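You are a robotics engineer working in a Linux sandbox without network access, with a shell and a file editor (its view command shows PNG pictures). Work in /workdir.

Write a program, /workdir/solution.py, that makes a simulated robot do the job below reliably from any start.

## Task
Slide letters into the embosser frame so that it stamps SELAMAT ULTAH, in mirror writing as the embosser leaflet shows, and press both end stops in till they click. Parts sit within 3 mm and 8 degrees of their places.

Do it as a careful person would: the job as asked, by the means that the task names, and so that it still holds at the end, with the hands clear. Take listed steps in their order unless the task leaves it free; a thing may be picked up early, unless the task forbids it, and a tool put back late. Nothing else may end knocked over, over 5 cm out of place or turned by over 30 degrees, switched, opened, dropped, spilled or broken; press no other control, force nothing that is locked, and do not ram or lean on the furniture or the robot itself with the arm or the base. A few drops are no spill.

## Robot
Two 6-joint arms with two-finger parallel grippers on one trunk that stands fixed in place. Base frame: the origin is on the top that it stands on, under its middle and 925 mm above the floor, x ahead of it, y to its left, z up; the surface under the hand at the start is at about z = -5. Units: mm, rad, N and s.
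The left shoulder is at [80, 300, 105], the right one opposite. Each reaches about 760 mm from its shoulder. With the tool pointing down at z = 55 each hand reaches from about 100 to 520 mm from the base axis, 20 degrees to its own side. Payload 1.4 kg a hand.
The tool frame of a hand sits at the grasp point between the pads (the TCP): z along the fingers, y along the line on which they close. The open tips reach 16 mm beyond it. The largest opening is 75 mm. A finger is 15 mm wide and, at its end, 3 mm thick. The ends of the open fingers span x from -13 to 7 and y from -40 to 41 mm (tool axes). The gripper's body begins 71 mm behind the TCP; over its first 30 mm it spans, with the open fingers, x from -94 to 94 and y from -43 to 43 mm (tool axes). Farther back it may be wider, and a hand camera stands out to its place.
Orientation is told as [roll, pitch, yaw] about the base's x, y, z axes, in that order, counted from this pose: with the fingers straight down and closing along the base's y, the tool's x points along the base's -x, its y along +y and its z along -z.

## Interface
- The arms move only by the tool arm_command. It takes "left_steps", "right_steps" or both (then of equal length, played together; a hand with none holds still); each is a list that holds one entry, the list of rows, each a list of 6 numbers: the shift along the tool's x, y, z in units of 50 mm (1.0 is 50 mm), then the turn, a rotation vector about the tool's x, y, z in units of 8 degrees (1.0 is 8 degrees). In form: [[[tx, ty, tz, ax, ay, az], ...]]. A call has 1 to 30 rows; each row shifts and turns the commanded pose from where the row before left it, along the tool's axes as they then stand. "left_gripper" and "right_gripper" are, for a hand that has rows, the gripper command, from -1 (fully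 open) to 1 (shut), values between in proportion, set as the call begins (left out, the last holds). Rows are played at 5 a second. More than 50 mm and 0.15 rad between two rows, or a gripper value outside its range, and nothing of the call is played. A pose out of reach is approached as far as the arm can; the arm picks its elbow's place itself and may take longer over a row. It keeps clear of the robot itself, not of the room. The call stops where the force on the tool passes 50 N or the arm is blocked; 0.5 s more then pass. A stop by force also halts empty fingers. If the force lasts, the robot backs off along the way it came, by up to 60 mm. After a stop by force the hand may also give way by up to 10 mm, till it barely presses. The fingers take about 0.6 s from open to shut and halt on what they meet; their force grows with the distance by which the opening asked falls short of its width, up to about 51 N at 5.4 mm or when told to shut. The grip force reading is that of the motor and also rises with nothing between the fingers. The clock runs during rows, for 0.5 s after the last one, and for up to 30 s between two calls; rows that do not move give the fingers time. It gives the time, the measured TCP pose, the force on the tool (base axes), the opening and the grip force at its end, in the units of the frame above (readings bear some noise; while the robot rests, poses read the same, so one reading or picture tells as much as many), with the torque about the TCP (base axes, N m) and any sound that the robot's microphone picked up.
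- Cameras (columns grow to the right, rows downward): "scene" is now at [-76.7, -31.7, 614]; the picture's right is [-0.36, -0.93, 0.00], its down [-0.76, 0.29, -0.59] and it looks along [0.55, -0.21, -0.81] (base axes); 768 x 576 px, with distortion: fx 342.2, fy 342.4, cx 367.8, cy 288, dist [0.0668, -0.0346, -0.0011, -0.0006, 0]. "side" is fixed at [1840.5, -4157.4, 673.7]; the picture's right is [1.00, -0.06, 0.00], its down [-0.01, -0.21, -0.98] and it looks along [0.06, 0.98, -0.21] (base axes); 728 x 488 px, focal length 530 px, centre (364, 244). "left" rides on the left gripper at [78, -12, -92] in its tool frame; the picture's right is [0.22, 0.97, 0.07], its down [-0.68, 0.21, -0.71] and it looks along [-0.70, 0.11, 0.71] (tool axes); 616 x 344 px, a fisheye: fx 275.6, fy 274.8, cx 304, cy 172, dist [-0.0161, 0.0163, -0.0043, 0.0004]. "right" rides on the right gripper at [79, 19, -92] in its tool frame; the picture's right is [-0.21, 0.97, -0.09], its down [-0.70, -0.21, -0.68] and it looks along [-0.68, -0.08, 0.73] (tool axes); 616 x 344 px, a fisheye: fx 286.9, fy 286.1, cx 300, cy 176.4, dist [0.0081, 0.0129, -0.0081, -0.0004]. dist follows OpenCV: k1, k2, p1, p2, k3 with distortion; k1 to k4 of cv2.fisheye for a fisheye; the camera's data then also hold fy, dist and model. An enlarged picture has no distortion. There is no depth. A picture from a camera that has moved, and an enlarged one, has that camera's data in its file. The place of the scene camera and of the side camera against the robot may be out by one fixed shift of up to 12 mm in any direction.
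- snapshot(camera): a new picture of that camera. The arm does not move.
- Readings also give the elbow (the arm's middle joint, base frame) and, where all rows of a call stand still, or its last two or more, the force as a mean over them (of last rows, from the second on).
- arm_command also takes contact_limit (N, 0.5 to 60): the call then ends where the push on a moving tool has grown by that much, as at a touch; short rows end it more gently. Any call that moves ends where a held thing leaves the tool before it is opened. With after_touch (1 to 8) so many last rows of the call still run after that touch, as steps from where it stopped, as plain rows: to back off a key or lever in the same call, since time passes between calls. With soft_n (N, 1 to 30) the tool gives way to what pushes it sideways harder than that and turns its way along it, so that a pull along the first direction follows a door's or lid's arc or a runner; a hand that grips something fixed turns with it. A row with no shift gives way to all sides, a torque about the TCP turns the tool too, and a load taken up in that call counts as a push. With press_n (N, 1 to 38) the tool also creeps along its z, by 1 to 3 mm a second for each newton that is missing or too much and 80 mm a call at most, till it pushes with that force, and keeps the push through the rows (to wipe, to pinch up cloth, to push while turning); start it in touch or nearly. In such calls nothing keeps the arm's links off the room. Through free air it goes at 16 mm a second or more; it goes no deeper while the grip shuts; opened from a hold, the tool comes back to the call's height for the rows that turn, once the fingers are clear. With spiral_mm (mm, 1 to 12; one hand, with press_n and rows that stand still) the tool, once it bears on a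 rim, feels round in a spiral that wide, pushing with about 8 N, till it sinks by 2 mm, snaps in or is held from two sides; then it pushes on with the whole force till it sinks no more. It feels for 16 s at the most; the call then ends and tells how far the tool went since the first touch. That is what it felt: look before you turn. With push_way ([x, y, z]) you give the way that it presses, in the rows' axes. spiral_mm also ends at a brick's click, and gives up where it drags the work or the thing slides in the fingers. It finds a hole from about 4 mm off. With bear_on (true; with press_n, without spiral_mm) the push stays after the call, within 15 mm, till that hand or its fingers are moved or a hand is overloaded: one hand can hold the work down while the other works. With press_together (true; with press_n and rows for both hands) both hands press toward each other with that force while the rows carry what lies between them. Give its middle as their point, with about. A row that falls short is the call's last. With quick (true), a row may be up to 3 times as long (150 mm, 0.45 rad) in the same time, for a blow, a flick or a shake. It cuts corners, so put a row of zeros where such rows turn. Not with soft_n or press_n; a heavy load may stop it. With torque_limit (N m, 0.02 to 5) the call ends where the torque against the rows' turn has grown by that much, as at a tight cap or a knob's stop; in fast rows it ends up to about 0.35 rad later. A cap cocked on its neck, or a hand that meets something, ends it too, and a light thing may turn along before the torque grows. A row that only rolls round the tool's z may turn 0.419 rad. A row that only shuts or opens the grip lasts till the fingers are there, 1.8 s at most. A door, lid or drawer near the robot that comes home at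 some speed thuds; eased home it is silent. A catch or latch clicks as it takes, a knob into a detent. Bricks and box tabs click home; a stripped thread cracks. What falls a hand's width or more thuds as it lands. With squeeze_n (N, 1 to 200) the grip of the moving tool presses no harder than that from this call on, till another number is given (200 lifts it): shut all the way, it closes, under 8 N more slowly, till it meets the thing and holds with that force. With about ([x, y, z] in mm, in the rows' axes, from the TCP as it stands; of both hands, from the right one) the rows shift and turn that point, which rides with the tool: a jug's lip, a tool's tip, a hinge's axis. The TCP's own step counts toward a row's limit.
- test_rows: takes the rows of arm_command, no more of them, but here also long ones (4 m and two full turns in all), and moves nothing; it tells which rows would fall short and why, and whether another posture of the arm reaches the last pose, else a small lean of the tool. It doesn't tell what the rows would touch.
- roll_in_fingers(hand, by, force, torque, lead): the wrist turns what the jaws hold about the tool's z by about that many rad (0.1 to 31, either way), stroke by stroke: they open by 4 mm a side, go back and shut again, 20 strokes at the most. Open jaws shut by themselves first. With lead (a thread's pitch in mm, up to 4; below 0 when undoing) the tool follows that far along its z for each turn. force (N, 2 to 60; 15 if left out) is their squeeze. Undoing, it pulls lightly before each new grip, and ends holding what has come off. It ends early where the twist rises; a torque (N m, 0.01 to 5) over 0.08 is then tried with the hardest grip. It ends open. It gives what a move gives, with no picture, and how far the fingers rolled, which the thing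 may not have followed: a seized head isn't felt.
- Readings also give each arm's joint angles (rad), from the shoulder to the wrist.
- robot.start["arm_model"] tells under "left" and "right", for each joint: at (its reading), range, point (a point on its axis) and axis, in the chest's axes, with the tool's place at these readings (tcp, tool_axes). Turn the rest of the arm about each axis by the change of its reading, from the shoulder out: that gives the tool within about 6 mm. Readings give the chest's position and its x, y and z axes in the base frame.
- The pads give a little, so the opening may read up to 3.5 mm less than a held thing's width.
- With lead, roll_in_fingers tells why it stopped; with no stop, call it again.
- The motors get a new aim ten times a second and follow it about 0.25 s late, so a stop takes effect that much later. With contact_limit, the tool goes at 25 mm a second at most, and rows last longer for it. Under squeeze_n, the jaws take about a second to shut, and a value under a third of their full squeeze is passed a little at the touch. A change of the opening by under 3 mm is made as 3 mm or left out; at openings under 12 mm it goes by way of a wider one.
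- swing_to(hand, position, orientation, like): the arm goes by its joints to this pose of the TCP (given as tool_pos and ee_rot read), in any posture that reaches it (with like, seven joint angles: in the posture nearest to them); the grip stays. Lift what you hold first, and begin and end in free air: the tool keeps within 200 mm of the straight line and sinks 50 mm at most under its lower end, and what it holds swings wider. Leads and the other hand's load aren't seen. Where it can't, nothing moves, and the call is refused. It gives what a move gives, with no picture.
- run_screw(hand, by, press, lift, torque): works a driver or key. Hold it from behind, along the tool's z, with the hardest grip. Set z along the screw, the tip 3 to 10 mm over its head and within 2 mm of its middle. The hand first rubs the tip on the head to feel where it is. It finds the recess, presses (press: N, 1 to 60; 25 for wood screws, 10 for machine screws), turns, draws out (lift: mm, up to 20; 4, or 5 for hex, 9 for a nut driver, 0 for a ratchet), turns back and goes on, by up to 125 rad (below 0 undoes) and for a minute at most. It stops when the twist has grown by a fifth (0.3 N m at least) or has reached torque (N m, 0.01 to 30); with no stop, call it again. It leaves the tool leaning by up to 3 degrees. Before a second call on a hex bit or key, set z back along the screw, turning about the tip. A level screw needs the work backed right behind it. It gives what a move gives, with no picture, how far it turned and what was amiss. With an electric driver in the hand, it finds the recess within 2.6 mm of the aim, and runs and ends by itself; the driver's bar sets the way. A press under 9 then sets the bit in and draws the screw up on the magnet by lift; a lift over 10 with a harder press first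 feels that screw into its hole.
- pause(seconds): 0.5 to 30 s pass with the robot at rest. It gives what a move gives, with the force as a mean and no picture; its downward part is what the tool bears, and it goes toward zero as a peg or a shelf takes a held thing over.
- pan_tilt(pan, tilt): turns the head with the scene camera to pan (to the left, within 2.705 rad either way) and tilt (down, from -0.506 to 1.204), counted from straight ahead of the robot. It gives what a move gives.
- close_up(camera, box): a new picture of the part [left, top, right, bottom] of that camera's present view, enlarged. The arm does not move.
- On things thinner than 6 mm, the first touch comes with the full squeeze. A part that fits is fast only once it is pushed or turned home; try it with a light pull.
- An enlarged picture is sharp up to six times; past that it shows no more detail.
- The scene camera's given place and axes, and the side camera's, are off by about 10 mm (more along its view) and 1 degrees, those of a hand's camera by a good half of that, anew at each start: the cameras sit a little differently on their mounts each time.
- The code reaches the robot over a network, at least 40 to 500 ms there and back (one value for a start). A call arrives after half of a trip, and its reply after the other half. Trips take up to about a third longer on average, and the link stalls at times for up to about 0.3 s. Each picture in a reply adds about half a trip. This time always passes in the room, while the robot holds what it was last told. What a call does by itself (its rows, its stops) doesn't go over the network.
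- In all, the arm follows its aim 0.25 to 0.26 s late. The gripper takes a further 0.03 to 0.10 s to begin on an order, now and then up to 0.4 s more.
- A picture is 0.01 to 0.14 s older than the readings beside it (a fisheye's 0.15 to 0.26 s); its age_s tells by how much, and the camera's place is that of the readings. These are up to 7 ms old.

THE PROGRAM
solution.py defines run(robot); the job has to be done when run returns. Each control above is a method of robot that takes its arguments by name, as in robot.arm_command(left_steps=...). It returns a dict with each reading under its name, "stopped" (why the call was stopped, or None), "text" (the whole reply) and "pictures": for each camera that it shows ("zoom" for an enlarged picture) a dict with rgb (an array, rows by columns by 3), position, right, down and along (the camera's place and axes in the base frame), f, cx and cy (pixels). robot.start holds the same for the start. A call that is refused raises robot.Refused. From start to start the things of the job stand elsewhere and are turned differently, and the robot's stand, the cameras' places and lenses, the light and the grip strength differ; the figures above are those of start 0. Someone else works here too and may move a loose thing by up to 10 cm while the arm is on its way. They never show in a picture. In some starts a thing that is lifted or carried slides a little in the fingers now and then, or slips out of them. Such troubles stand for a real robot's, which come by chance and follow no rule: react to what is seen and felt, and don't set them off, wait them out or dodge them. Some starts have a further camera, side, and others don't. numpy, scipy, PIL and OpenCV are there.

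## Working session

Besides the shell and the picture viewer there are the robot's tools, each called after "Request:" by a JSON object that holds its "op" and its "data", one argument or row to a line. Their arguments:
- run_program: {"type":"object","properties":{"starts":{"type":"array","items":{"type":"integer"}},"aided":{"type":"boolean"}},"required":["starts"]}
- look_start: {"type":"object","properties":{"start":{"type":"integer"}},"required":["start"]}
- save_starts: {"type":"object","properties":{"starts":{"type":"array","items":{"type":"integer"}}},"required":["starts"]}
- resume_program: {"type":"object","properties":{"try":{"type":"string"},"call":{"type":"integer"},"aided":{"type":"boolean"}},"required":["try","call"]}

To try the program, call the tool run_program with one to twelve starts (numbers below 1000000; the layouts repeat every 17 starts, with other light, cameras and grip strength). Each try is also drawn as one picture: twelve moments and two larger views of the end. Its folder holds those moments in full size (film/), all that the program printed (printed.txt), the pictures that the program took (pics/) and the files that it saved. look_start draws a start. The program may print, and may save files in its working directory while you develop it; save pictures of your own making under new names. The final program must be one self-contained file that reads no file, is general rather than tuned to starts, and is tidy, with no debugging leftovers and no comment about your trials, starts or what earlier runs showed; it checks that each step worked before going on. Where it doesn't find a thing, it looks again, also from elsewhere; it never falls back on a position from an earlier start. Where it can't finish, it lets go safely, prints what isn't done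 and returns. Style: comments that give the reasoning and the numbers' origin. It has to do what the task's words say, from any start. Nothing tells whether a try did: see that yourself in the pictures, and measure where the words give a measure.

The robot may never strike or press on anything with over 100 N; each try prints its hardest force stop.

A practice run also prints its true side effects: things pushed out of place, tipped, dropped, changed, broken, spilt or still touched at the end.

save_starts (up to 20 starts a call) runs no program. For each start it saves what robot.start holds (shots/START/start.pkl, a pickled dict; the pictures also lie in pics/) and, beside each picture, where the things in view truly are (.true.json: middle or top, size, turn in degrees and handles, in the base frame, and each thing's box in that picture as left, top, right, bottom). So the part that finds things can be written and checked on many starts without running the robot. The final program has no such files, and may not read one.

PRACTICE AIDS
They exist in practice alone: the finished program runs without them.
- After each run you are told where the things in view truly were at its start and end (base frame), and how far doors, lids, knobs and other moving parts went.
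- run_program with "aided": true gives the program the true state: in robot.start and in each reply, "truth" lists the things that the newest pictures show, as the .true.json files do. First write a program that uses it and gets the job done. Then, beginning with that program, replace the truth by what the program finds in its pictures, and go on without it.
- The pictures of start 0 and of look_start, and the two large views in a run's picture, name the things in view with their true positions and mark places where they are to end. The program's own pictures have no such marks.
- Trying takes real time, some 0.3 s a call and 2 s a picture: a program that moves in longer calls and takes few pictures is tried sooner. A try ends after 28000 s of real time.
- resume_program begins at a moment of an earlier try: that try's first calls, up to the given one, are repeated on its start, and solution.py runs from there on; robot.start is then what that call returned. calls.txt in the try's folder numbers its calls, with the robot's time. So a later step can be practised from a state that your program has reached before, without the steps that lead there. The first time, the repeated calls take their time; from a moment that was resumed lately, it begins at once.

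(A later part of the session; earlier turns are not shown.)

```bash
cd /workdir/dev; cat src/p3_arm.py src/p4_board.py
```

```text
# ---------------------------------------------------------------------------------------------
# The arms
# ---------------------------------------------------------------------------------------------

# Link sizes from the robot's arm_model. Joints are counted here as: heading of the arm's plane,
# shoulder, elbow, wrist pitch, wrist swing out of that plane, roll; alike for both arms.
SHOULDER_OUT, SHOULDER_Z = 20.0, 105.0
UPPER_ARM, FOREARM, FOREARM_CRANK, WRIST_LINK = 264.0, 252.2, 0.2404, 74.1
WRIST_TO_TCP = np.array([44.0, 0.0, 166.2])
# Its ranges, less the 5 degrees that the robot keeps from their ends and 2 more for the
# friction allowance. The elbow also stays 0.25 rad short of straight.
JOINT_LOW = np.array([-1.9, -1.41, 0.49, -1.41, -1.41, -1.94])
JOINT_HIGH = np.array([1.9, 1.94, 2.93, 1.425, 1.41, 1.94])
# A link comes to rest about this far short of its command, from either side. Part of that is
# play in the gears, which the motors' readings don't show. Both are measured with a hand camera.
DEAD_BAND = np.array([0.0075, 0.011, 0.008, 0.007, 0.009, 0.009])
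PLAY = np.array([0.003, 0.0013, 0.0008, 0.0013, 0.0015, 0.0013])
# N mm for each rad by which a joint trails its command, from the force readings against that lag.
# Sideways, the fingertips thus give about 5 mm for each newton.
STIFFNESS = np.repeat([80e3, 10e3], 3)
FULL_GAP = 75.0
ROW_SHIFT, ROW_TURN, MAX_ROWS = 50.0, 8 * DEG, 30       # arm_command's units and limit


class Trouble(Exception):
    """A step didn't come out as it should."""


class Impasse(Exception):
    """The job can't be finished."""


class Arm:
    """One arm with its gripper and camera. Poses are true ones, as far as they are calibrated."""

    def __init__(self, robot, name):
        self.robot, self.name = robot, name
        start = robot.start
        self.base = np.r_[start["arm_model"][name]["point"][0][:2], SHOULDER_Z]
        self.errors = np.zeros(12)      # of the six joints' zeros, the base's place, and three joints' sag
        self.dead_band, self.bias = DEAD_BAND.copy(), np.zeros(6)
        self.lens, self.board_colour, self.heard_click = start["pictures"][name], None, False
        self.joints = self._reading(start)
        self._take(start)
        camera = shift(*self.lens["position"])
        axes = np.array([self.lens[key] for key in ("right", "down", "along")]).T
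        camera[:3, :3] = Rotation.from_matrix(axes).as_matrix()
        self.mount = inv(self.read_pose(self.joints)) @ camera
        self.command, self.command_known = self.joints, False

    def _reading(self, reply):
        pose = shift(*reply[self.name + "_tool_pos"])
        pose[:3, :3] = Rotation.from_euler("xyz", reply[self.name + "_ee_rot"]).as_matrix()
        return self.solve(pose @ FINGERS_DOWN)

    def _take(self, reply):
        reading = self._reading(reply)
        self.joints = np.clip(self.joints, reading - PLAY, reading + PLAY)
        self.gap, self.reply = reply[self.name + "_finger_gap"], reply
        self.heard_click |= any(line.startswith("heard") and ("snap" in line or "click" in line)
                                for line in reply["text"].splitlines())

    def _call(self, control, **arguments):
        try:
            return getattr(self.robot, control)(**arguments)
        except self.robot.Refused as refusal:
            raise Trouble(f"{control} was refused ({refusal})") from refusal

    # Kinematics

    def read_pose(self, joints):
        """The tool's pose as the robot reckons it."""
        heading, shoulder, elbow, pitch, swing, roll = np.moveaxis(joints, -1, 0)
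        return (shift(*self.base) @ turn(Z, heading) @ shift(SHOULDER_OUT) @ turn(Y, shoulder)
                @ shift(z=UPPER_ARM) @ turn(Y, elbow - FOREARM_CRANK) @ shift(z=FOREARM)
                @ turn(Y, pitch + FOREARM_CRANK) @ shift(z=WRIST_LINK) @ turn(X, swing) @ turn(Z, roll)
                @ shift(*WRIST_TO_TCP))

    def solve(self, pose):
        """The inverse of read_pose, with the elbow up. Out of reach, the elbow comes out straight."""
        x, y, z = np.moveaxis(apply(pose, -WRIST_TO_TCP) - self.base, -1, 0)
        heading = np.arctan2(y, x)
        axes = turn(Z, -heading) @ pose
        swing = -np.arcsin(np.clip(axes[..., Y, Z], -1, 1))
        lean = np.arctan2(axes[..., X, Z], axes[..., Z, Z]) % (2 * np.pi)
        out = np.hypot(x, y) - SHOULDER_OUT - WRIST_LINK * np.sin(lean)
        up = z - WRIST_LINK * np.cos(lean)
        bend = np.arccos(np.clip((out ** 2 + up ** 2 - UPPER_ARM ** 2 - FOREARM ** 2)
                                 / (2 * UPPER_ARM * FOREARM), -1, 1))
        shoulder = np.arctan2(out, up) - np.arctan2(FOREARM * np.sin(bend), UPPER_ARM + FOREARM * np.cos(bend))
        elbow = bend + FOREARM_CRANK
        roll = yaw_of(turn(X, -swing) @ turn(Y, -lean) @ axes)
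        return np.stack([heading, shoulder, elbow, lean - shoulder - elbow, swing, roll], -1)

    def _bent(self, joints, errors):
        """How far the joints truly stand from their readings. Shoulder, elbow and wrist sag with
        the lever of what they carry, here in metres."""
        _, shoulder, elbow, pitch, _, _ = np.moveaxis(joints, -1, 0)
        hand = 0.13 * np.sin(shoulder + elbow + pitch)
        forearm = FOREARM / 1000 * (np.sin(shoulder + elbow - FOREARM_CRANK) - 1)
        upper_arm = UPPER_ARM / 1000 * np.sin(shoulder)
        bent = np.zeros_like(joints) + errors[:6]
        bent[..., 1:4] += errors[9:] * np.stack([upper_arm + forearm + hand, forearm + hand, hand], -1)
        return bent

    def true_pose(self, joints, errors=None):
        errors = self.errors if errors is None else errors
        return shift(*errors[6:9]) @ self.read_pose(joints + self._bent(joints, errors))

    def joints_for(self, pose):
        true = self.solve(shift(*-self.errors[6:9]) @ pose)
        joints = true - self._bent(true - self._bent(true, self.errors), self.errors)
        joints[..., 2] = np.where(true[..., 2] < JOINT_LOW[2], np.minimum(true, joints)[..., 2], joints[..., 2])
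        return joints

    def leeway(self, pose):
        """How far the joint nearest to its end is from it at this pose; below 0 it is out of reach."""
        joints = self.joints_for(pose)
        return np.minimum(joints - JOINT_LOW, JOINT_HIGH - joints).min(-1)

    @property
    def tool(self):
        return self.true_pose(self.joints)

    def pressing(self, pose, force):
        """The pose to aim at for the fingertips to stay at this one and push with a force (N, base axes)."""
        joints = self.joints_for(pose)
        tips = apply(self.true_pose(joints + 1e-4 * np.eye(7, 6)), FINGERTIPS)
        return self.true_pose(joints + (tips[:6] - tips[6]) / 1e-4 @ force / STIFFNESS)

    # Motion

    def _play(self, commands, **options):
        """Commands these joint values, one a row. Raises Trouble if the robot doesn't follow."""
        poses = self.read_pose(np.array([self.command, *commands]))
        units = np.repeat([ROW_SHIFT, ROW_TURN], 3)
        rows = []
        for before, after in zip(poses, poses[1:]):
            for left in range(int(length((to_step(inv(before) @ after) / units).reshape(2, 3)).max()) + 1, 0, -1):
                step = to_step(inv(before) @ after) / left
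                rows.append((step / units).tolist())
                before = before @ from_step(step)
        for first in range(0, len(rows), MAX_ROWS):
            self._take(self._call("arm_command", **{self.name + "_steps": [rows[first:first + MAX_ROWS]]}, **options))
            if self.reply["stopped"] or "out of reach" in self.reply["text"]:
                self.command, self.command_known = self.joints, False
                raise Trouble(f"the {self.name} arm stopped: {self.reply['stopped'] or 'out of reach'}")
        self.command = commands[-1]

    def follow(self, path, rest=1, free=True, **options):
        """Takes the joints through a path, each commanded ahead by its dead band so that it
        arrives. Rows of rest let it settle, as a picture is up to 0.26 s old. How a move through
        free air ends is used to aim the next one better."""
        ahead = np.clip(np.diff([self.joints, *path], axis=0) / 0.001, -1, 1)
        commands = list(np.array(path) + ahead * self.dead_band + self.bias)
        # The play is taken up from the side on which each joint was last.
        for joints in path:
            self.joints = np.where(np.abs(joints - path[-1]) > 0.01, joints, self.joints)
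        self._play(commands + commands[-1:] * rest, **options)
        if free:
            short = np.clip(path[-1] - self.joints, -0.008, 0.008)
            self.bias = np.clip(self.bias + 0.25 * short, -0.03, 0.03)
            self.dead_band = np.clip(self.dead_band + 0.08 * short * ahead[-1], 0.3 * DEAD_BAND, 2.5 * DEAD_BAND)

    def move(self, *poses, speed=100.0, **options):
        """Moves the tool in straight lines through these poses, at speed mm/s."""
        path = []
        for before, after in zip((self.tool, *poses), poses):
            step = to_step(inv(before) @ after)
            count = int(max(length(step[:3]), 100 * length(step[3:])) / (speed / 5)) + 1
            path += [self.joints_for(before @ from_step(step * (k + 1) / count)) for k in range(count)]
        self.follow(list(np.clip(path, JOINT_LOW, JOINT_HIGH)), **options)

    def settle(self, pose, across, height):
        """Moves to a pose, and again until the fingertips are within these tolerances (mm) of it:
        the joints stick and slip, so that each move ends a millimetre or two off."""
        bias = self.bias
        for again in range(8):
            self.move(pose)
            off = apply(self.tool, FINGERTIPS) - apply(pose, FINGERTIPS)
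            if length(off[:2]) < across and abs(off[Z]) < height:
                return
            if again > 1 and length(off) > 5:
                self.bias = bias
                raise Trouble(f"the {self.name} hand is held {length(off):.0f} mm off its aim")

    def find_command(self):
        """Rows count from the commanded pose, which no reading tells at the start or after a stop.
        A swing to where the tool already is sets it."""
        if not self.command_known:
            self.command, self.command_known, self.bias = self.joints, True, np.zeros(6)
            self._take(self._call(
                "swing_to", hand=self.name, position=self.reply[self.name + "_tool_pos"],
                orientation=self.reply[self.name + "_ee_rot"], like=self.reply[self.name + "_joint angles"]))

    def set_gap(self, gap):
        if abs(gap - self.gap) > 3:
            self._play([self.command], **{self.name + "_gripper": float(np.clip(1 - 2 * gap / FULL_GAP, -1, 1))})

    def let_go(self, gap):
        """Opens the fingers, having eased any push. Where they halt on something they might wedge
        in it and lift it, so they are shut again before they try a little higher."""
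        start = self.tool
        for height in (0, 2, 4, 6, 8):
            self.move(shift(z=height) @ start, free=False)
            self.set_gap(gap)
            if self.gap >= gap - 3:
                return
            self.set_gap(0)
        raise Trouble(f"the {self.name} fingers don't open")

    def rise(self, by):
        self.move(shift(z=by) @ self.tool, speed=60, free=False)

    @property
    def holding(self):
        return self.gap > 8 and self.reply[self.name + "_grasp_force"] > 10

    # The camera

    def look(self, point, spread):
        """A picture of about spread rad to each side of a point given in tool axes."""
        ray = unit(apply(inv(self.mount), point))
        middle = unit(ray[:2]) * np.arccos(ray[Z]) * self.lens["f"] + [self.lens["cx"], self.lens["cy"]]
        size = np.array(self.lens["rgb"].shape[1::-1])
        # The enlargement is square whatever the box, so a low box will do, also at the view's rim.
        half = np.array([spread * self.lens["f"], 8])
        middle = np.clip(middle, half, size - half)
        reply = self._call("close_up", camera=self.name, box=np.r_[middle - half, middle + half].round(1).tolist())
        return Picture(reply["pictures"]["zoom"], self)

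    def look_at(self, point, width):
        """A picture about width mm across, of a point given in base axes."""
        distance = length(point - place_of(self.tool @ self.mount))
        return self.look(apply(inv(self.tool), point), np.arctan(width / 2 / distance))

    def look_around(self):
        """A wide picture of what lies under the camera and the fingers."""
        return self.look(place_of(self.mount) + [-25, 0, 100], 0.72)

    def calibrate_mount(self):
        """The camera sits up to a centimetre from its given place; its view of the fingers tells where."""
        picture = self.look([0, 0, -10], 0.6)
        # Toward their roots the fingers differ from the model.
        pose, share = locate(picture, fingers_solid(self.gap).above(-48), inv(self.mount), None,
                             [4, 4, 4, 0.004, 0.004, 0.004])
        if share > 0.5:
            self.mount = inv(pose)
        return share > 0.5


# ---------------------------------------------------------------------------------------------
# The board and the frame, on which the arms are calibrated
# ---------------------------------------------------------------------------------------------

def tints(rgb, board_colour):
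    """How much redder and bluer than the board colours are, as logarithms of their ratios to
    green. Shade, exposure and a camera's colour cast change these little."""
    ratios = np.log((rgb + 4) / (board_colour + 4))
    return ratios[..., 0] - ratios[..., 1], ratios[..., 2] - ratios[..., 1]


def is_blue(rgb, board_colour):
    red, blue = tints(rgb, board_colour)
    return (red - blue < 0.25) & (red > -0.22)


def is_pink(rgb, board_colour, least_red=0.3):
    red, blue = tints(rgb, board_colour)
    return (red > least_red) & (red + blue > 0.05)


def is_teal(rgb, board_colour):
    red, blue = tints(rgb, board_colour)
    return (red < -0.1) & (red + 0.5 * blue < -0.28)


def white_lines(picture):
    """How far thin white lines on the board's blue stand out, at each pixel."""
    ground = cv2.morphologyEx(picture.rgb, cv2.MORPH_OPEN, np.ones((11, 11)))
    ridge = cv2.GaussianBlur(picture.rgb - ground, (0, 0), 1.0)
    # The wooden rim may look as thin and as bright, but unlike white it has no more blue than the board.
    return np.clip(np.minimum(ridge[..., 0], 4 * ridge[..., 2] - ridge[..., 0]) - 15, 0, None) * is_blue(
        ground, picture.arm.board_colour)


def level_table(x, y, z):
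    """Points on a level grid, with a row for each x and a column for each y."""
    return np.dstack(np.broadcast_arrays(x[:, None], y[None], z))


class Board:
    """Where the board, the frame and the leaflet are, and how large the set is."""

    # x, y, z and yaw of the frame's seat; size across and in height; the frame's play in its seat.
    DOUBT = np.array([100, 100, 8, 0.3, 0.08, 0.12, 1.0, 1.0, 0.01])
    # The task gives 2 to 6 degrees and some millimetres for all errors of an arm together.
    ARM_DOUBT = np.array([0.015, 0.03, 0.03, 0.05, 0.04, 0.05, 12, 8, 5, 0.05, 0.05, 0.05])
    PICTURE_DOUBT = np.repeat([1.0, 0.005], 3)

    def __init__(self, pictures, arms, filled):
        self.filled = filled        # the slots of the parts that are set
        for arm in arms:
            colours = np.vstack([picture.rgb[picture.behind_hand() == 0][::20]
                                 for picture in pictures if picture.arm is arm])
            bluish = colours[(colours[:, 2] > colours[:, 0]) & (colours[:, 2] > 30)]
            if len(bluish) < 0.05 * len(colours):
                raise Trouble("the board isn't in view")
            arm.board_colour = np.median(bluish, 0)
        values = self._calibrate(pictures, arms, self._guess_place(pictures))
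        self.seat, self.frame = self._poses(values)
        self.scale = values[[4, 4, 5]]
        self.middle = self.seat @ shift(y=BOARD_Y * self.scale[Y])
        self.half = BOARD_HALF * self.scale[X]
        self.top = self.seat[Z, 3]
        self.table = self.top - BOARD_THICKNESS * self.scale[Z]
        self.leaflet = self._find_leaflet(pictures)
        self.holder = holder_solid(self.scale)
        self.solids = {kind: part_solid(kind, self.scale) for kind in (*STROKES, STOP, BLANK, FALLEN)}

    @staticmethod
    def _guess_place(pictures):
        """The frame is the large pink patch with blue all round it."""
        points = level_table(np.arange(100.0, 620, 5), np.arange(-500.0, 501, 5), FRAME_TOP)
        pink, blue, seen = np.zeros((3, *points.shape[:2]))
        for picture in pictures:
            colours, shown = picture.colours(points, picture.behind_hand())
            pink += shown * is_pink(colours, picture.arm.board_colour)
            blue += shown * is_blue(colours, picture.arm.board_colour)
            seen += shown
        pink, blue = (cv2.blur(count / np.maximum(seen, 1), cells)
                      for count, cells in ((pink, (34, 16)), (blue, (60, 44))))
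        best = np.unravel_index((pink * blue).argmax(), pink.shape)
        if pink[best] < 0.3 or blue[best] < 0.3:
            raise Trouble("the embosser frame isn't in view")
        return points[best][:2]

    @staticmethod
    def _poses(values):
        seat = shift(*values[:3]) @ turn(Z, values[3])
        return seat, seat @ shift(*values[6:8]) @ turn(Z, values[8])

    def _calibrate(self, pictures, arms, place):
        """Fits the board, the arms' errors and a small correction for each picture, all at once, to
        the white line and the frame's outline in all pictures. The frame faces the robot."""
        shapes = border_outline(np.ones(3)), frame_outline(np.ones(3))
        doubt = np.r_[self.DOUBT, np.tile(self.ARM_DOUBT, len(arms)), np.tile(self.PICTURE_DOUBT, len(pictures))]
        guess = np.r_[place, 5.0, -np.pi / 2, 1.0, 1.0, np.zeros(len(doubt) - 6)]
        values = guess.copy()
        views = [(picture, picture.behind_hand(), (white_lines(picture), None),
                  np.r_[:9, 9 + 12 * arms.index(picture.arm) + np.r_[:12], 9 + 12 * len(arms) + 6 * k + np.r_[:6]])
                 for k, picture in enumerate(pictures)]
        for reach in (130, 90, 60, 40, 25, 25, 16, 10, 6, 4, 2.5, 2):
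            terms = []
            for picture, hidden, ridges, own in views:
                # The frame has many edges side by side, so it is left out until the line is close.
                for which in range(2 if reach <= 25 else 1):
                    def pose_for(change):
                        now = values[own] + change
                        tool = picture.arm.true_pose(picture.joints, now[9:21]) @ from_step(now[21:])
                        return inv(tool @ picture.arm.mount) @ self._poses(now)[which] @ np.diag([*now[[4, 4, 5]], 1])

                    edges = Edges(picture, shapes[which], pose_for(0), hidden).search(reach, ridges[which])
                    # So is the stretch of the line beside the lettering, which is as white.
                    weights = edges.weights * ((reach <= 4) | (edges.points[:, :2] > LETTERING_CORNER).any(1))
                    if len(weights):
                        terms.append((own, weights, edges.misses(pose_for(0)), edges.slopes(pose_for, len(own))))
            step = np.zeros(len(values))
            for narrowing in (1, 1.5, 2, 3):
                matrix, vector = np.diag(doubt ** -2), (guess - values) / doubt ** 2
                for own, found, misses, slopes in terms:
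                    weights = found * robust(misses - slopes @ step[own], reach / narrowing) / reach ** 2
                    matrix[np.ix_(own, own)] += slopes.T @ (slopes * weights[:, None])
                    vector[own] += slopes.T @ (weights * misses)
                step = np.linalg.solve(matrix, vector)
            values += step
        for k, arm in enumerate(arms):
            agree = [(found > 0.25) & (np.abs(misses) < 1) for own, found, misses, _ in terms if 9 + 12 * k in own]
            if not agree or np.concatenate(agree).mean() < 0.6:
                raise Trouble(f"the board and the frame don't fit the {arm.name} camera's pictures")
        for picture, _, _, own in views:
            picture.arm.errors, picture.correction = values[own[9:21]], values[own[21:]]
        return values[:9]

    def _find_leaflet(self, pictures):
        """The pose of the leaflet's face. Its foot shows as a thin dark line behind the board."""
        edge = self.middle @ shift(0, self.half[Y], self.table - self.top)
        gaps, skews = np.arange(0.0, 110), np.arange(-6, 6.1, 0.5) * DEG
        points = level_table(np.arange(-150.0, 151, 6), gaps, 0.0)
        dark, seen = np.zeros((2, len(skews), len(gaps)))
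        for picture in pictures:
            hidden = picture.behind_hand()
            for k, skew in enumerate(skews):
                colours, shown = picture.colours(apply(edge @ turn(Z, skew), points), hidden)
                line = cv2.morphologyEx(np.log(colours[..., 0] + 4), cv2.MORPH_BLACKHAT, np.ones((1, 15))) > 0.3
                dark[k] += (shown & line & ~is_blue(colours, picture.arm.board_colour)).sum(0)
                seen[k] += shown.sum(0)
        share = dark / (seen + 10) * (gaps > 12)
        skew, gap = np.unravel_index(share.argmax(), share.shape)
        # Where no such line shows, it is safest to take the leaflet to be close behind the board.
        foot = turn(Z, skews[skew]) @ shift(y=gaps[gap] - 4) if share.max() > 0.2 else shift(y=12)
        return edge @ foot @ turn(X, -np.arctan(LEAFLET_LEAN * self.scale[Y] / self.scale[Z]))

    def beyond_edge(self, points):
        """How far outside the board points lie; below 0 they are over it."""
        return (np.abs(apply(inv(self.middle), points)[..., :2]) - self.half).max(-1)

    def beyond_frame(self, points):
        return (np.abs(apply(inv(self.frame), points)[..., :2]) - FRAME_HALF * self.scale[X]).max(-1)

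    @property
    def set_parts(self):
        return [(slot.solid, self.frame @ slot.home) for slot in self.filled]

    def floor(self, point):
        return self.top if self.beyond_edge(point) < 0 else self.table

    def in_channel(self, row, x):
        """The pose, in the frame's axes, of a part that stands in a channel at this nominal x."""
        return shift(*np.array([x, ROW_Y[row], FRAME_TOP - CHANNEL_DEPTH]) * self.scale)

    def find_frame(self, picture, solid, pose):
        """The frame's pose as a close-up shows it, past the set parts and one more at this pose;
        None if it isn't seen."""
        view = inv(picture.camera)
        # Letters have play in their channels and only hide; an end stop sits tight and counts as part of the frame.
        letters = [(slot.solid, view @ self.frame @ slot.home) for slot in self.filled if slot.kind != STOP]
        stops = [(TEAL, apply(slot.home, slot.solid.corners)) for slot in self.filled if slot.kind == STOP]
        hidden = picture.behind_hand() | picture.cover([(solid, view @ pose), *letters], picture.focal / 50)
        frame, share = locate(picture, frame_solid(self.scale, stops), view @ self.frame, hidden,
                              [3, 3, 2, 0.006, 0.006, 0.008])
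        return picture.camera @ frame if share > 0.5 else None
```

```bash
cd /workdir/dev; cat src/p5_parts.py; cat t_fall.py t_vote.py
```

```text
# ---------------------------------------------------------------------------------------------
# Finding the loose parts
# ---------------------------------------------------------------------------------------------

class Part:
    def __init__(self, kind, pose, board):
        self.kind, self.pose, self.solid = kind, pose, board.solids[kind]
        self.size = body_of(kind) * board.scale

    @property
    def middle(self):
        return apply(self.pose, [0, 0, self.size[Z] / 2])

    @property
    def upright(self):
        return self.pose[Z, Z] > 0.9


def resting_poses(kind, board):
    """The ways in which a part can lie on a level face, upright first, each with its middle over
    the origin, and with the yaw after which it looks the same again."""
    solid = board.solids[kind]
    if kind == STOP:
        turns = [(np.eye(4), np.pi), (turn(Y, np.pi / 2), np.pi), (turn(X, np.pi / 2), np.pi)]
    else:
        # On its front or back, a tile rests on the rim of its foot and the top edge of its body.
        rim, height = ((TILE_FOOT - TILE_BODY) * board.scale)[1:] * [0.5, -1]
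        turns = [(np.eye(4), np.pi), (turn(Y, np.pi / 2), 2 * np.pi),
                 (turn(X, np.pi / 2 + np.arctan2(rim, height)), 2 * np.pi), (turn(Y, np.pi), np.pi)]
    poses = []
    for turned, period in turns:
        pose = turned @ shift(z=-body_of(kind)[Z] * board.scale[Z] / 2)
        poses.append((shift(z=-apply(pose, solid.corners)[:, Z].min()) @ pose, period))
    return poses


def spot_parts(picture, board, known, on_table):
    """The places at which a wide picture shows something of a part's size, other than the known
    parts: on the board, and if asked on the table round it."""
    camera, cell, board_colour = picture.camera, 2.0, picture.arm.board_colour
    things = [(board.holder, board.seat)] + [(part.solid, part.pose) for part in known]
    hidden = picture.behind_hand() | picture.cover([(solid, inv(camera) @ pose) for solid, pose in things], 4)
    reach = np.arange(-300, 301, cell)
    points = level_table(camera[X, 3] + reach, camera[Y, 3] + reach, board.top + TILE_BODY[Z] * board.scale[Z] / 2)
    colours, shown = picture.colours(points, hidden)
    rays = points - place_of(camera)
    beyond = board.beyond_edge(points + rays * (board.top - points[..., 2:]) / rays[..., 2:])
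    # The blue field ends 8 mm inside the board's edge.
    odd = ~is_blue(colours, board_colour) & (beyond < -11)
    # Against rim and table a part is a small patch with sharp edges, less warm in colour than they are.
    red, blue = tints(colours, board_colour)
    warmth = cv2.blur((2 * red - blue).astype(np.float32), (2, 2))
    disc = cv2.getStructuringElement(cv2.MORPH_ELLIPSE, (23, 23))
    sharp = cv2.dilate(cv2.morphologyEx(warmth, cv2.MORPH_GRADIENT, np.ones((3, 3))), np.ones((9, 9))) > 0.2
    patch = (cv2.morphologyEx(warmth, cv2.MORPH_BLACKHAT, disc) > 0.13) & sharp | is_teal(colours, board_colour)
    odd |= (patch & (beyond >= -11) & (beyond < (130 if on_table else 25)) & ~is_blue(colours, board_colour)
            & (colours[..., 1] > 0.8 * board_colour[1]) & (apply(inv(board.leaflet), points)[..., Y] < -15)
            & (points[..., X] > picture.arm.base[X] + 50))      # ahead of the arms' base plates
    odd = cv2.morphologyEx((odd & shown).astype(np.float32), cv2.MORPH_OPEN, np.ones((3, 3)))
    # Flatter than 30 degrees, a view tells too little of where a thing is.
    density = cv2.GaussianBlur(odd, (0, 0), 8 / cell) * (unit(rays)[..., Z] < -0.5)
    places = []
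    while density.max() > 0.45:
        places.append(points[np.unravel_index(density.argmax(), density.shape)])
        density[length(points - places[-1]) < 26] = 0
    return places


def edge_maps(picture, shrink, hidden):
    """For each of twelve directions, how surely an edge runs across it near each pixel of the
    picture made smaller. What is hidden counts as half sure."""
    small = cv2.resize(picture.root, None, fx=shrink, fy=shrink, interpolation=cv2.INTER_AREA)
    along_x, along_y = (cv2.Sobel(small, cv2.CV_32F, *order) / 8 for order in ((1, 0), (0, 1)))
    whole = np.sqrt((along_x ** 2 + along_y ** 2).sum(2)) + 1e-6
    hidden = cv2.resize(hidden, small.shape[1::-1], interpolation=cv2.INTER_NEAREST)
    maps = []
    for angle in np.arange(12) * np.pi / 12:
        slope = length(along_x * np.cos(angle) + along_y * np.sin(angle))
        sure = slope ** 2 / (slope ** 2 + SURE_SLOPE ** 2) * (slope / whole) ** 10
        maps.append(cv2.GaussianBlur(np.where(hidden, 0.3, sure).astype(np.float32), (0, 0), 0.6))
    return maps


def likely_poses(picture, board, kind, place, hidden):
    """The few resting poses near a place whose edges match the picture best."""
    view = inv(picture.camera)
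    # At 1.5 pixels a mm, steps of 10 degrees leave no edge more than two pixels off.
    shrink = min(1.0, 1.5 * apply(view, place)[Z] / picture.focal)
    maps = [np.pad(each, 30, constant_values=0.3) for each in edge_maps(picture, shrink, hidden)]
    half, span = TILE_BODY[Z] * board.scale[Z] / 2, np.arange(-22, 23)
    found = []
    for number, (rest, period) in enumerate(resting_poses(kind, board)):
        for yaw in np.arange(0, period - 0.01, 10 * DEG):
            edges = Edges(picture, board.solids[kind], view @ shift(*place) @ shift(z=-half) @ turn(Z, yaw) @ rest)
            ways = (np.arctan2(edges.normals[:, 1], edges.normals[:, 0]) / np.pi * 12).round().astype(int) % 12
            corners = ((edges.pixels + 0.5) * shrink).astype(int) + 30 + span[0]
            score = sum((maps[way][v:v + len(span), u:u + len(span)] for way, (u, v) in zip(ways, corners)),
                        np.zeros((len(span), len(span)))) / (len(ways) + 10)
            v, u = np.unravel_index(score.argmax(), score.shape)
            middle = picture.pixels(apply(view, place)) + span[[u, v]] / shrink
            floor = board.floor(picture.on_level(middle, board.top + half))
            x, y, _ = picture.on_level(middle, floor + half)
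            found.append((score.max(), number, shift(x, y, floor) @ turn(Z, yaw) @ rest))
    found.sort(key=lambda each: -each[0])
    upright = next(each for each in found if each[1] == 0)
    return [upright[2]] + [each[2] for each in found[:4] if each is not upright]


def fit_resting(picture, solid, pose, hidden, reach):
    """As fit, for a part that rests on something level, in base axes."""
    camera = picture.camera
    fitted, share = fit(picture, solid, inv(camera) @ pose, hidden, [3, 3, 2.5, 0.005, 0.005, 0.15], reach,
                        inv(camera) @ shift(*place_of(pose)))
    return camera @ fitted, share


def read_letter(picture, board, pose, hidden):
    """Which letter an upright tile bears, the pose with that letter's way up, and how well it matches."""
    view = inv(picture.camera)
    across = np.linspace(-9, 9, 37) * board.scale[X]
    face = picture.pixels(apply(view @ pose, level_table(across, across, TILE_BODY[Z] * board.scale[Z])))
    shown = picture.inside(face) & (read(hidden, face) == 0)
    # Green parts the brown strokes from the cream face even where gloss makes them pale.
    green = read(picture.rgb, face)[..., 1][shown]
    if shown.mean() < 0.6:
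        return BLANK, pose, 0.0
    dark = -np.log(np.clip(green, *np.percentile(green, [15, 75])) + 4)
    found = []
    for letter, quarters in itertools.product(STROKES, range(4)):
        turned = pose @ turn(Z, quarters * np.pi / 2)
        strokes = read(picture.cover([(board.solids[letter], view @ turned)], 0, only=DARK), face)[shown]
        match = unit(strokes - strokes.mean()) @ unit(dark - dark.mean())
        found.append((letter, turned, match))
    return max(found, key=lambda each: each[2])


def identify(picture, board, place):
    """The part that a close-up shows near a place, or None."""
    hidden = picture.behind_hand()
    near = np.arange(-10.0, 11)
    colours, shown = picture.colours(level_table(near, near, 0.0) + place, hidden)
    kind = STOP if (is_teal(colours, picture.arm.board_colour) & shown).sum() > 0.3 * shown.sum() else BLANK
    fits = [fit_resting(picture, board.solids[kind], pose, hidden, 1.5)
            for pose in likely_poses(picture, board, kind, place, hidden)]
    if kind == BLANK:
        letter, pose, match = read_letter(picture, board, fits[0][0], hidden)
        if match > 0.35:
            pose, share = fit_resting(picture, board.solids[letter], pose, hidden, 1.5)
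            again, _, match = read_letter(picture, board, pose, hidden)
            if again == letter and match > 0.68 and share > 0.4:
                return Part(letter, pose, board)
    # The sides of a stop are nearly alike, and one that is still on the board has hardly tumbled.
    favour = 0.1 * (board.beyond_edge(place) < 0)
    pose, share = max(fits, key=lambda each: each[1] + favour * max(each[0][Z, Z], 0))
    part = Part(kind, pose, board)
    # A few edges of anything would fit a plain block, so all of it has to be in view, and in its colour.
    whole = picture.inside(picture.pixels(apply(inv(picture.camera) @ pose, part.solid.corners))).all()
    colours, shown = picture.colours(level_table(near, near, 0.0) * 0.7 + part.middle, hidden)
    cream = (colours[..., 0] > 0.5 * picture.arm.board_colour[0]) & ~is_blue(colours, picture.arm.board_colour)
    if share > 0.55 and whole and (kind == STOP or not part.upright and (cream & shown).mean() > 0.55):
        return part
    return None


def still_lying(picture, board, part):
    """A lying part as a close-up shows it, if it is still as it was. The flat view from a tilted
    hand will do for that, but often not to tell on which side the part lies."""
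    if part.upright:
        return None
    view = inv(picture.camera)
    pose, share = locate(picture, part.solid, view @ part.pose, picture.behind_hand(), [3, 3, 2, 0.005, 0.005, 0.1],
                         view @ shift(*part.middle))
    return Part(part.kind, picture.camera @ pose, board) if share > 0.6 else None


def find_fallen(pictures, board, known):
    """A part that lies on or against the frame, or None. It may be turned any way, so only its
    middle is found: the place that wide pictures from all sides show neither pink nor blue, though
    nothing known is there."""
    half_x, half_y = HOLDER_HALF + 15
    points = apply(board.frame, np.stack(np.meshgrid(np.arange(-half_x, half_x, 2), np.arange(-half_y, half_y, 2),
                                                     np.arange(10, FILLED_TOP + 14, 2)), -1) * board.scale)
    points = points.reshape(len(points), -1, 3)
    things = [(blocks_solid(board.scale), board.seat), *board.set_parts] + [(part.solid, part.pose) for part in known]
    votes, views = np.zeros((2, *points.shape[:2]))
    for picture in pictures:
        view, board_colour = inv(picture.camera), picture.arm.board_colour
        per_mm = picture.focal / length(place_of(view @ board.frame))
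        # A letter's strokes may look pink too, but are thin.
        pink = cv2.morphologyEx(is_pink(picture.rgb, board_colour, 0).astype(np.uint8), cv2.MORPH_OPEN, np.ones((7, 7)))
        new = 1.0 - picture.cover([(solid, view @ pose) for solid, pose in things], per_mm)
        shown = 1.0 - picture.behind_hand()
        vote = np.where(pink | is_blue(picture.rgb, board_colour), -1, new) * shown
        pixels = picture.pixels(apply(view, points))
        for total, image in ((votes, vote), (views, shown)):
            total += read(cv2.GaussianBlur(image, (0, 0), 6 * per_mm), pixels) * picture.inside(pixels)
    score = votes / (views + 0.5) * (views > 1.7)
    if score.max() < 0.25:
        return None
    x, y, z = apply(inv(board.frame), points[np.unravel_index(score.argmax(), score.shape)])
    return Part(FALLEN, board.frame @ shift(x, y, z - FALLEN_BODY[Z] * board.scale[Z] / 2), board)
from ds import *; import sys,time,inspect
np.set_printoptions(precision=1,suppress=True,linewidth=200)
src=inspect.getsource(lib.find_fallen).replace("    if score.max() <","    global SC; SC=score.max(),views[np.unravel_index(score.argmax(), score.shape)]\n    if score.max() < -9+"); exec(src,lib.__dict__)
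for run,st,a,b,k in [(16,9,403,434,10),(16,9,435,458,10),(16,9,483,505,10),(16,9,506,536,10),(16,9,564,593,10),(17,0,540,600,9),(17,0,830,900,11),(17,13,650,700,13),(17,13,700,777,13),(17,1,273,325,3)]+[(17,s,35,80,0) for s in (0,1,3,5,6,7,9,11,13,16)]+[(17,3,363,389,9),(17,7,300,400,4)]:
    R=Run(run,st); B=R.board; set_filled(B,k)
    ns=[n for n in R.pn if a<=n<=b and R.zoom[n]['f']<400]
    T={}
    for n in range(a,b):
        for t in truth_at(R,n):
            if not any(length(t[1]-apply(q,[0,0,9]))<7 for _,q in B.set_parts): T[t[0],tuple(t[1][:2]//15)]=t
    known=[Part(t[0],shift(*t[1][:2],B.top)@turn(Z,t[3]*DEG),B) for t in T.values() if t[2]<3 and B.beyond_frame(t[1])>5]
    t0=time.time(); r=lib.find_fallen([R.pic(n) for n in ns],B,known)
    print(st,a,len(ns),'score %.2f views %.1f'%lib.SC,apply(inv(B.frame),r.middle),[(t[0],apply(inv(B.frame),t[1]),t[2]) for t in T.values() if B.beyond_frame(t[1])<30 and (t[2]>3 or B.beyond_frame(t[1])<5)][:2],round(time.time()-t0,1))
from ds import *; from mont import mont
ims=[]
for run,st,a,b,k in [(17,9,35,80,0),(17,11,35,80,0),(17,0,795,950,11),(17,1,273,700,3),(17,5,35,80,0),(17,7,35,80,0)]:
    R=Run(run,st); B=R.board; set_filled(B,k)
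    ps=[R.pic(n) for n in R.pn if a<=n<=b and R.zoom[n]['f']<400]
    ps.sort(key=lambda p:length(place_of(p.camera-B.frame)[:2])-0.5*p.camera[2,3])
    for p in ps[:2]:
        view,bc=inv(p.camera),p.arm.board_colour; per_mm=p.focal/length(place_of(view@B.frame))
        pink=cv2.morphologyEx(is_pink(p.rgb,bc,0).astype(np.uint8),cv2.MORPH_OPEN,np.ones((7,7)))
        new=1.0-p.cover([(s,view@q) for s,q in [(blocks_solid(B.scale),B.seat),*B.set_parts]],per_mm)
        vote=np.where(pink|is_blue(p.rgb,bc),-1,new)*(1.0-p.behind_hand())
        px=p.pixels(apply(view@B.frame,level_table(np.arange(-140,140,.75),np.arange(-80,80,.75),8)*B.scale))
        ims+=[np.ascontiguousarray(np.rot90(x).astype(np.uint8)) for x in (read(p.rgb,px)[...,::-1],np.dstack([read(vote,px)*127+128]*3))]
mont(ims,'/workdir/view/a.png',4)
```

```bash
cd /workdir/dev; cat src/p6_plan.py
```

```text
# ---------------------------------------------------------------------------------------------
# Planning
#
# A grip is the tool's pose in a part's axes. To go into the frame a part is held across the
# channel, with the fingertips just above the lips. Where no arm can take a part that way and
# also reach the frame, it is first put down elsewhere, turned as needed, or stood up.
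# ---------------------------------------------------------------------------------------------

HOVER = 25.0                    # a grasp begins and ends this far above the part, where the camera sees all of it
GRIP_HEIGHT = 11.0              # of the fingertips on an upright part, nominal: 4 mm above the channel's lips
OPENING_MARGIN = 11.0           # the fingers open this much wider than a part
# The hand is a cone of about 45 degrees round its fingertips, which limits its tilt.
MAX_TILT = 35 * DEG

# tool is the pose at which the part is grasped; release is where to put it down, if not in the frame.
Plan = namedtuple("Plan", "cost part arm tool grip release", defaults=[None] * 5)


def hand_points(gap):
    """Points on the hand's outside in tool axes, and the extra margin that each should keep."""
    lines = []
    for side in (-1, 1):
        tip, middle, root = ([np.array([x, side * (gap / 2 + outer), z]) for x in (back, front)]
                             for z, back, front, _, outer in FINGER)
        # A finger's back runs out to the rim of the gripper's body.
        lines += [tuple(tip), *zip(tip, middle), *zip(middle, root), (tip[0], np.array([-94, side * gap / 2, -60]))]
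    fingers = np.vstack([sample_lines(lines, 7.0)[0], *lines[::6]])
    # The gripper's body as the task gives it; behind that the camera's bracket and the wrist.
    body = np.vstack([np.stack(grid(np.linspace(-94, 94, 9), np.linspace(-43, 43, 5), [-71.0]), 1),
                      np.stack(grid([-94.0, 110], [-50.0, 0, 50], [-105.0, -135]), 1),
                      np.stack(grid([-90.0, 0], [-45.0, 45], [-210.0]), 1)])
    return np.vstack([fingers, body]), np.r_[np.zeros(len(fingers)), np.full(len(body), 5.0)]


def box(pose, x, y, z):
    """An obstacle that spans these ranges in a pose's axes, as its middle's pose and half its size."""
    ranges = np.array([x, y, z], float)
    return pose @ shift(*ranges.mean(1)), np.abs(np.diff(ranges)[:, 0]) / 2


def width_in(part, grip):
    return np.abs(grip[:3, Y]) @ part.size


def grips_for(part, closings, tilts, height):
    """Grips that close along each of these directions of the part, with the hand tilted toward its
    camera by each of these angles and the fingers' lowest corner at this height above the floor."""
    # Toward a tile's letter, the fingers keep off the rims of its foot when it lies on its side.
    aim = np.array([0, 0, part.size[Z] * (0.5 if part.kind == STOP else 0.65)])
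    tips = np.array([(x, 0, FINGER[0][0]) for x in FINGER[0][1:3]])
    grips = []
    for closing, tilt in itertools.product(closings, tilts):
        up = unit(part.pose[Z, :3] - (part.pose[Z, :3] @ closing) * closing)
        grip = np.eye(4)
        grip[:3, :3] = np.stack([np.cross(closing, -up), closing, -up], 1)
        grip = grip @ turn(Y, -tilt)
        grip[:3, 3] = aim - apply(grip, PAD_MIDDLE)
        grip[:3, 3] += up * (height + (part.solid.corners @ up).min() - (apply(grip, tips) @ up).min())
        grips.append(grip)
    return np.array(grips)


class Planner:
    def __init__(self, board, arms, loose):
        self.board, self.arms, self.loose = board, arms, loose
        self.failed = []        # plans that didn't work out

    def obstacles(self, arm, without):
        board, world = self.board, np.eye(4)
        (frame_x, frame_y), (holder_x, holder_y) = FRAME_HALF * board.scale[X], HOLDER_HALF * board.scale[X]
        boxes = [box(world, (-2000, 2000), (-2000, 2000), (-500, board.table)),
                 box(board.middle, (-board.half[X], board.half[X]), (-board.half[Y], board.half[Y]), (-100, 0)),
                 box(board.seat, (-holder_x, holder_x), (-holder_y, holder_y), (-100, HOLDER_TOP * board.scale[Z])),
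                 box(board.frame, (-frame_x, frame_x), (-frame_y, frame_y), (-100, FRAME_TOP * board.scale[Z])),
                 box(board.leaflet, (-330, 330), (0, 300), (-50, 330)),
                 box(world, (-100, 65), (-65, 65), (-100, 700))]        # the scene camera's post
        for other in self.arms:
            base = shift(*(other.base + other.errors[6:9])[:2])
            boxes.append(box(base, (-100, 40), (-110, 110), (-100, 20)))
            # The other arm is parked, with its hand in front of its base; the robot keeps 25 mm off it.
            boxes.append(box(base, (-100, 50), (-50, 50), (-100, 150)) if other is arm
                         else box(base, (-200, 270), (-90, 90), (80, 600)))
            # Bottles and boxes may stand beyond the board's ends, outside the arms' own lanes.
            side = np.sign(other.base[Y])
            end = max(side * board.middle[Y, 3] + board.half[X] + 75, 380)
            boxes.append(box(world, (-2000, 2000), (side * end, side * 2000), (-100, 400)))
        for solid, pose in board.set_parts + [(part.solid, part.pose) for part in self.loose if part is not without]:
            boxes.append(box(pose, *zip(solid.corners.min(0), solid.corners.max(0))))
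        return boxes

    def distance(self, arm, points, without=None):
        """From points to the nearest obstacle."""
        return np.min([(np.abs((points - place_of(pose)) @ pose[:3, :3]) - half).max(-1)
                       for pose, half in self.obstacles(arm, without)], 0)

    def clearance(self, arm, tools, gap, without=None):
        points, margins = hand_points(gap)
        return (self.distance(arm, apply(tools, points), without) - margins).min(-1)

    def cost(self, arm, tools, gap, without=None, lifted=False):
        """How awkward it is to come down to these tool poses; infinite where it can't be done."""
        hovers = shift(z=HOVER) @ tools
        leeway = np.minimum(arm.leeway(tools), arm.leeway(hovers))
        clear = np.zeros(leeway.shape)
        clear[leeway > 0] = self.clearance(arm, (hovers if lifted else tools)[leeway > 0], gap, without)
        cost = 10 * np.maximum(0.2 - leeway, 0) + 0.5 * np.maximum(5 - clear, 0)
        return np.where((leeway > 0) & (clear > 1), cost, np.inf)

    def frame_grips(self, part, places):
        """For each arm, the grips on an upright part with which it reaches these poses in the frame:
        as they are at the grasp, as they count at the frame, and their costs."""
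        tilts = np.arange(-8, 29, 4) * DEG
        grips = grips_for(part, [np.eye(3)[Y], -np.eye(3)[Y]], tilts, GRIP_HEIGHT * self.board.scale[Z])
        # At 12 degrees the wrist is right above the part, so a push doesn't bend it aside; with
        # less, the camera has a steeper view of the frame.
        tilt_cost = np.tile(((tilts - 4 * DEG) / (16 * DEG)) ** 2, 2)
        for arm in self.arms:
            tools = np.array(places)[:, None] @ grips
            costs = self.cost(arm, tools, part.size[Y], lifted=True).max(0)
            # The joints need some leeway to press, and the gripper's body has to clear the set letters.
            good = (costs < 1.0) & (tools[..., Z, Z] < -np.cos(32 * DEG)).all(0)
            for yaw in (0, np.pi) if part.kind in SAME_HALF_TURNED else (0,):
                yield arm, turn(Z, yaw) @ grips[good], grips[good], (costs + tilt_cost)[good]

    def direct(self, part, places):
        """The best way to take a part straight to these poses in the frame."""
        best = Plan(np.inf)
        for arm, at_grasp, grips, costs in self.frame_grips(part, places) if part.upright and part.kind != FALLEN else ():
            tools = part.pose @ at_grasp
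            costs = costs + self.cost(arm, tools, part.size[Y] + OPENING_MARGIN, part) + self.reluctance(arm, tools)
            if costs.min(initial=np.inf) < best.cost:
                best = Plan(costs.min(), part, arm, tools[costs.argmin()], grips[costs.argmin()])
        return best

    def reluctance(self, arm, tools):
        """A cost for grasps like those that have failed, and a small one for leaving the arm's
        present posture, so that equal plans don't take turns."""
        hovers = arm.joints_for(shift(z=HOVER) @ tools)
        failures = sum(np.abs(hovers - arm.joints_for(shift(z=HOVER) @ plan.tool)).max(-1) < 0.25
                       for plan in self.failed if plan.arm is arm)
        return 3 * failures + 0.7 * np.minimum(np.abs(hovers - arm.joints).max(-1) / 0.3, 1)

    def free_spots(self, part):
        """Some places on the board with room round them, the nearer to the robot's midline the better."""
        board = self.board
        x, y = grid(*(np.arange(45 - half, half - 45, 10) for half in board.half))
        spots = apply(board.middle, np.stack([x, y, 0 * x], 1))
        room = (np.abs(apply(inv(board.seat), spots)[:, :2]) - HOLDER_HALF * board.scale[X]).max(1)
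        for other in self.loose:
            if other is not part:
                room = np.minimum(room, length(spots - place_of(other.pose)) - 15)
        merit = np.minimum(room, 45) - 0.12 * length(spots[:, :2] - [300, 0]) - 100 * (room < 24)
        chosen = []
        for _ in range(10):
            chosen.append(spots[merit.argmax()])
            merit[length(spots - chosen[-1]) < 45] = -np.inf
        return np.array(chosen)

    @staticmethod
    def loose_grips(part, tilts):
        """Grips on any two opposite faces of a part that stand about upright."""
        closings = [way for way in (*np.eye(3), *-np.eye(3)) if abs(part.pose[Z, :3] @ way) < 0.35]
        return grips_for(part, closings, tilts, part.size[Z] / 2 if part.upright else 6.0)

    def raising_grips(self, part):
        """The grips with which a lying part can be stood up: tilted as far as can be toward its top."""
        grips = self.loose_grips(part, [-MAX_TILT, MAX_TILT])
        return grips[(np.abs(grips[:, Z, Y]) < 0.5) & (grips[:, Z, Z] < -part.pose[Z, Z] - 0.1)]

    def indirect(self, part, places):
        """The best way to put a part down so that it is a step nearer to going into the frame."""
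        spots = shift(*self.free_spots(part).T)[:, None] @ turn(Z, np.arange(0, 360, 20) * DEG)
        spots = spots.reshape(-1, 4, 4)
        standing = Part(part.kind, np.eye(4), self.board)
        gap = part.size.max() + OPENING_MARGIN

        def resting(turned):
            middle = apply(turned, [0, 0, part.size[Z] / 2])
            return spots @ shift(*-middle[:2], -apply(turned, part.solid.corners)[:, Z].min()) @ turned

        def next_cost(poses, choices):
            costs = [(extra + self.cost(arm, poses[:, None] @ grips, gap, part)).min(1, initial=np.inf)
                     for arm, grips, _, extra in choices]
            # Where no next step is in reach, coming nearer to the middle is a step too.
            return np.minimum(np.min(costs, 0), 8 + length(place_of(poses)[:, :2] - [300, 0]) / 50)

        to_frame = next_cost(spots, self.frame_grips(standing, places))
        grips = self.loose_grips(part, np.linspace(-MAX_TILT, MAX_TILT, 11))
        if part.kind == FALLEN:
            # It is grasped as low as the frame allows, and across the channels if possible: closing
            # along them, the fingers could push its foot under the lips.
            options = [(shift(z=up) @ grips[(np.abs(grips[:, X, Y]) > 0.5) == along], lambda _: spots,
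                        0.1 * to_frame + 0.7 * up + 2 * along) for up in (-3, 0, 3, 6) for along in (False, True)]
        elif part.upright:
            options = [(grips, lambda _: spots, to_frame)]
        else:
            def raised(grip):
                # Tilted as far the other way, the hand leaves it within 35 degrees of upright,
                # from where it falls onto its foot; one that was upside down falls onto its side.
                tilt = np.arctan2(grip[Z, X], -grip[Z, Z])
                return resting(grip @ turn(Y, np.clip(tilt, -MAX_TILT, MAX_TILT) - tilt) @ inv(grip))

            lying, raising = resting(part.pose), self.raising_grips(part)
            options = [(raising, raised, to_frame),
                       (grips, lambda _: lying, 14 + next_cost(lying, [(arm, raising, None, 0) for arm in self.arms]))]
        best = Plan(np.inf)
        for arm, (grips, releases_for, later) in itertools.product(self.arms, options):
            tools = part.pose @ grips
            gaps = [width_in(part, grip) + OPENING_MARGIN for grip in grips]
            picks = np.array([self.cost(arm, tool[None], opening, part)[0] for tool, opening in zip(tools, gaps)])
            picks += self.reluctance(arm, tools) + 4 * (1 + tools[:, Z, Z]) + np.abs(grips[:, Z, Y])
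            for k in np.argsort(picks)[:12]:
                if picks[k] + later.min() < best.cost:
                    releases = releases_for(grips[k])
                    costs = picks[k] + self.cost(arm, releases @ grips[k], gaps[k], part) + later
                    if costs.min() < best.cost:
                        best = Plan(costs.min(), part, arm, tools[k], grips[k], releases[costs.argmin()])
        return best

    def pusher(self, start, end):
        """The arm, and the tool's pose from the point of touch, for the shut fingers to push along
        the x of two poses from one to the other. Only their tips may touch, as a tile that is
        pushed high up tips and jams."""
        yaws, leans, rolls = grid(np.arange(0, 360, 30) * DEG, np.arange(0, 29, 4) * DEG, np.arange(-8, 25, 8) * DEG)
        tools = turn(X, rolls) @ turn(Y, -leans) @ turn(Z, yaws) @ FINGERS_DOWN
        tips, shanks = (apply(tools, [(x, y, z) for x in (back, front) for y in (-outer, outer)])
                        for z, back, front, _, outer in FINGER[:2])
        lead = tips[..., X].max(1)
        touching = tips[..., X] > lead[:, None] - 0.5
        touch = (tips * touching[..., None]).sum(1) / touching.sum(1)[:, None]
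        lowest = tips[..., Z].min(1)
        tools = shift(-lead, -touch[:, Y], -lowest) @ tools
        good = (shanks[..., X].max(1) < lead - 0.8) & (tools[:, Z, Z] < -np.cos(30 * DEG))
        costs = 0.3 * (touch[:, Z] - lowest) + 5 * (1 + tools[:, Z, Z])
        return self.handiest(np.array([start, end])[:, None] @ tools[good], tools[good], costs[good])

    def presser(self, point):
        """The arm, and the tool's pose, for the fingertips to press down on a point as flat as can be."""
        yaws, tilts = grid(np.arange(0, 360, 30) * DEG, np.arange(0, 29, 4) * DEG)
        tip, back, front = FINGER[0][:3]
        # Tilted, they touch with their front edges.
        touch = np.where(tilts > 0, front - 1, (back + front) / 2)
        tools = shift(*point) @ turn(Z, yaws) @ FINGERS_DOWN @ turn(Y, -tilts) @ shift(-touch, 0, -tip)
        return self.handiest(tools[None], tools, tilts / (6 * DEG))

    def handiest(self, tools, choices, own_costs):
        """The arm and the choice for which a column of tool poses is easiest to get to."""
        costs = np.array([self.cost(arm, tools, 0, lifted=True).max(0) + own_costs
                          + 0.3 * np.abs(arm.joints_for(tools[0]) - arm.joints).max(1)
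                          + length(place_of(arm.tool - tools[0])) / 300 for arm in self.arms])
        which, best = np.unravel_index(costs.argmin(), costs.shape)
        if np.isinf(costs.min()):
            raise Trouble("no arm reaches that part of the frame")
        return self.arms[which], choices[best]

    def route(self, arm, goal):
        """A path for the joints to a goal, with the hand and what it holds above the filled frame."""
        board = self.board
        # A held part hangs up to 12 mm under the fingertips; 14 mm more allow for the arm's lag.
        height = board.top + FILLED_TOP * board.scale[Z] + 26
        points = hand_points(arm.gap)[0]
        share = np.linspace(0, 1, 25)[:, None]
        routes = []
        # Folding the arm on the way keeps the hand off the leaflet; stretching it, off the robot.
        for fold in (0, 0.15, -0.15, 0.3, -0.3, 0.5):
            path = arm.joints + share * (goal - arm.joints) + 4 * share * (1 - share) * fold * np.array([0, -1, 1.3, -0.3, 0, 0])
            for _ in range(4):
                # Leaning the shoulder back lifts the hand without taking any joint nearer to its end.
                tools = arm.true_pose(path)
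                low = np.maximum(height - apply(tools, points)[..., Z].min(1), 0)
                path[:, 1] -= low / np.maximum(length(place_of(tools) - arm.base), 150)
            path = np.clip(path, JOINT_LOW, JOINT_HIGH)
            routes.append((min(self.clearance(arm, arm.true_pose(path[2:-2]), arm.gap).min(), 12), path))
            if routes[-1][0] >= 12:
                break
        path = np.vstack([arm.joints, max(routes, key=lambda each: each[0])[1], goal])
        # Rows of at most 30 mm and 0.12 rad, shorter at both ends so that the soft arm doesn't overshoot.
        tools = arm.true_pose(path)
        steps = np.array([to_step(step) for step in inv(tools[:-1]) @ tools[1:]])
        rows = np.r_[0, np.cumsum(np.maximum(length(steps[:, :3]) / 30, length(steps[:, 3:]) / 0.12)
                                  * np.r_[2, np.ones(len(steps) - 2), 2] + 1e-6)]
        marks = np.linspace(0, rows[-1], int(rows[-1]) + 2)[1:]
        return list(np.stack([np.interp(marks, rows, joint) for joint in path.T], 1))
```

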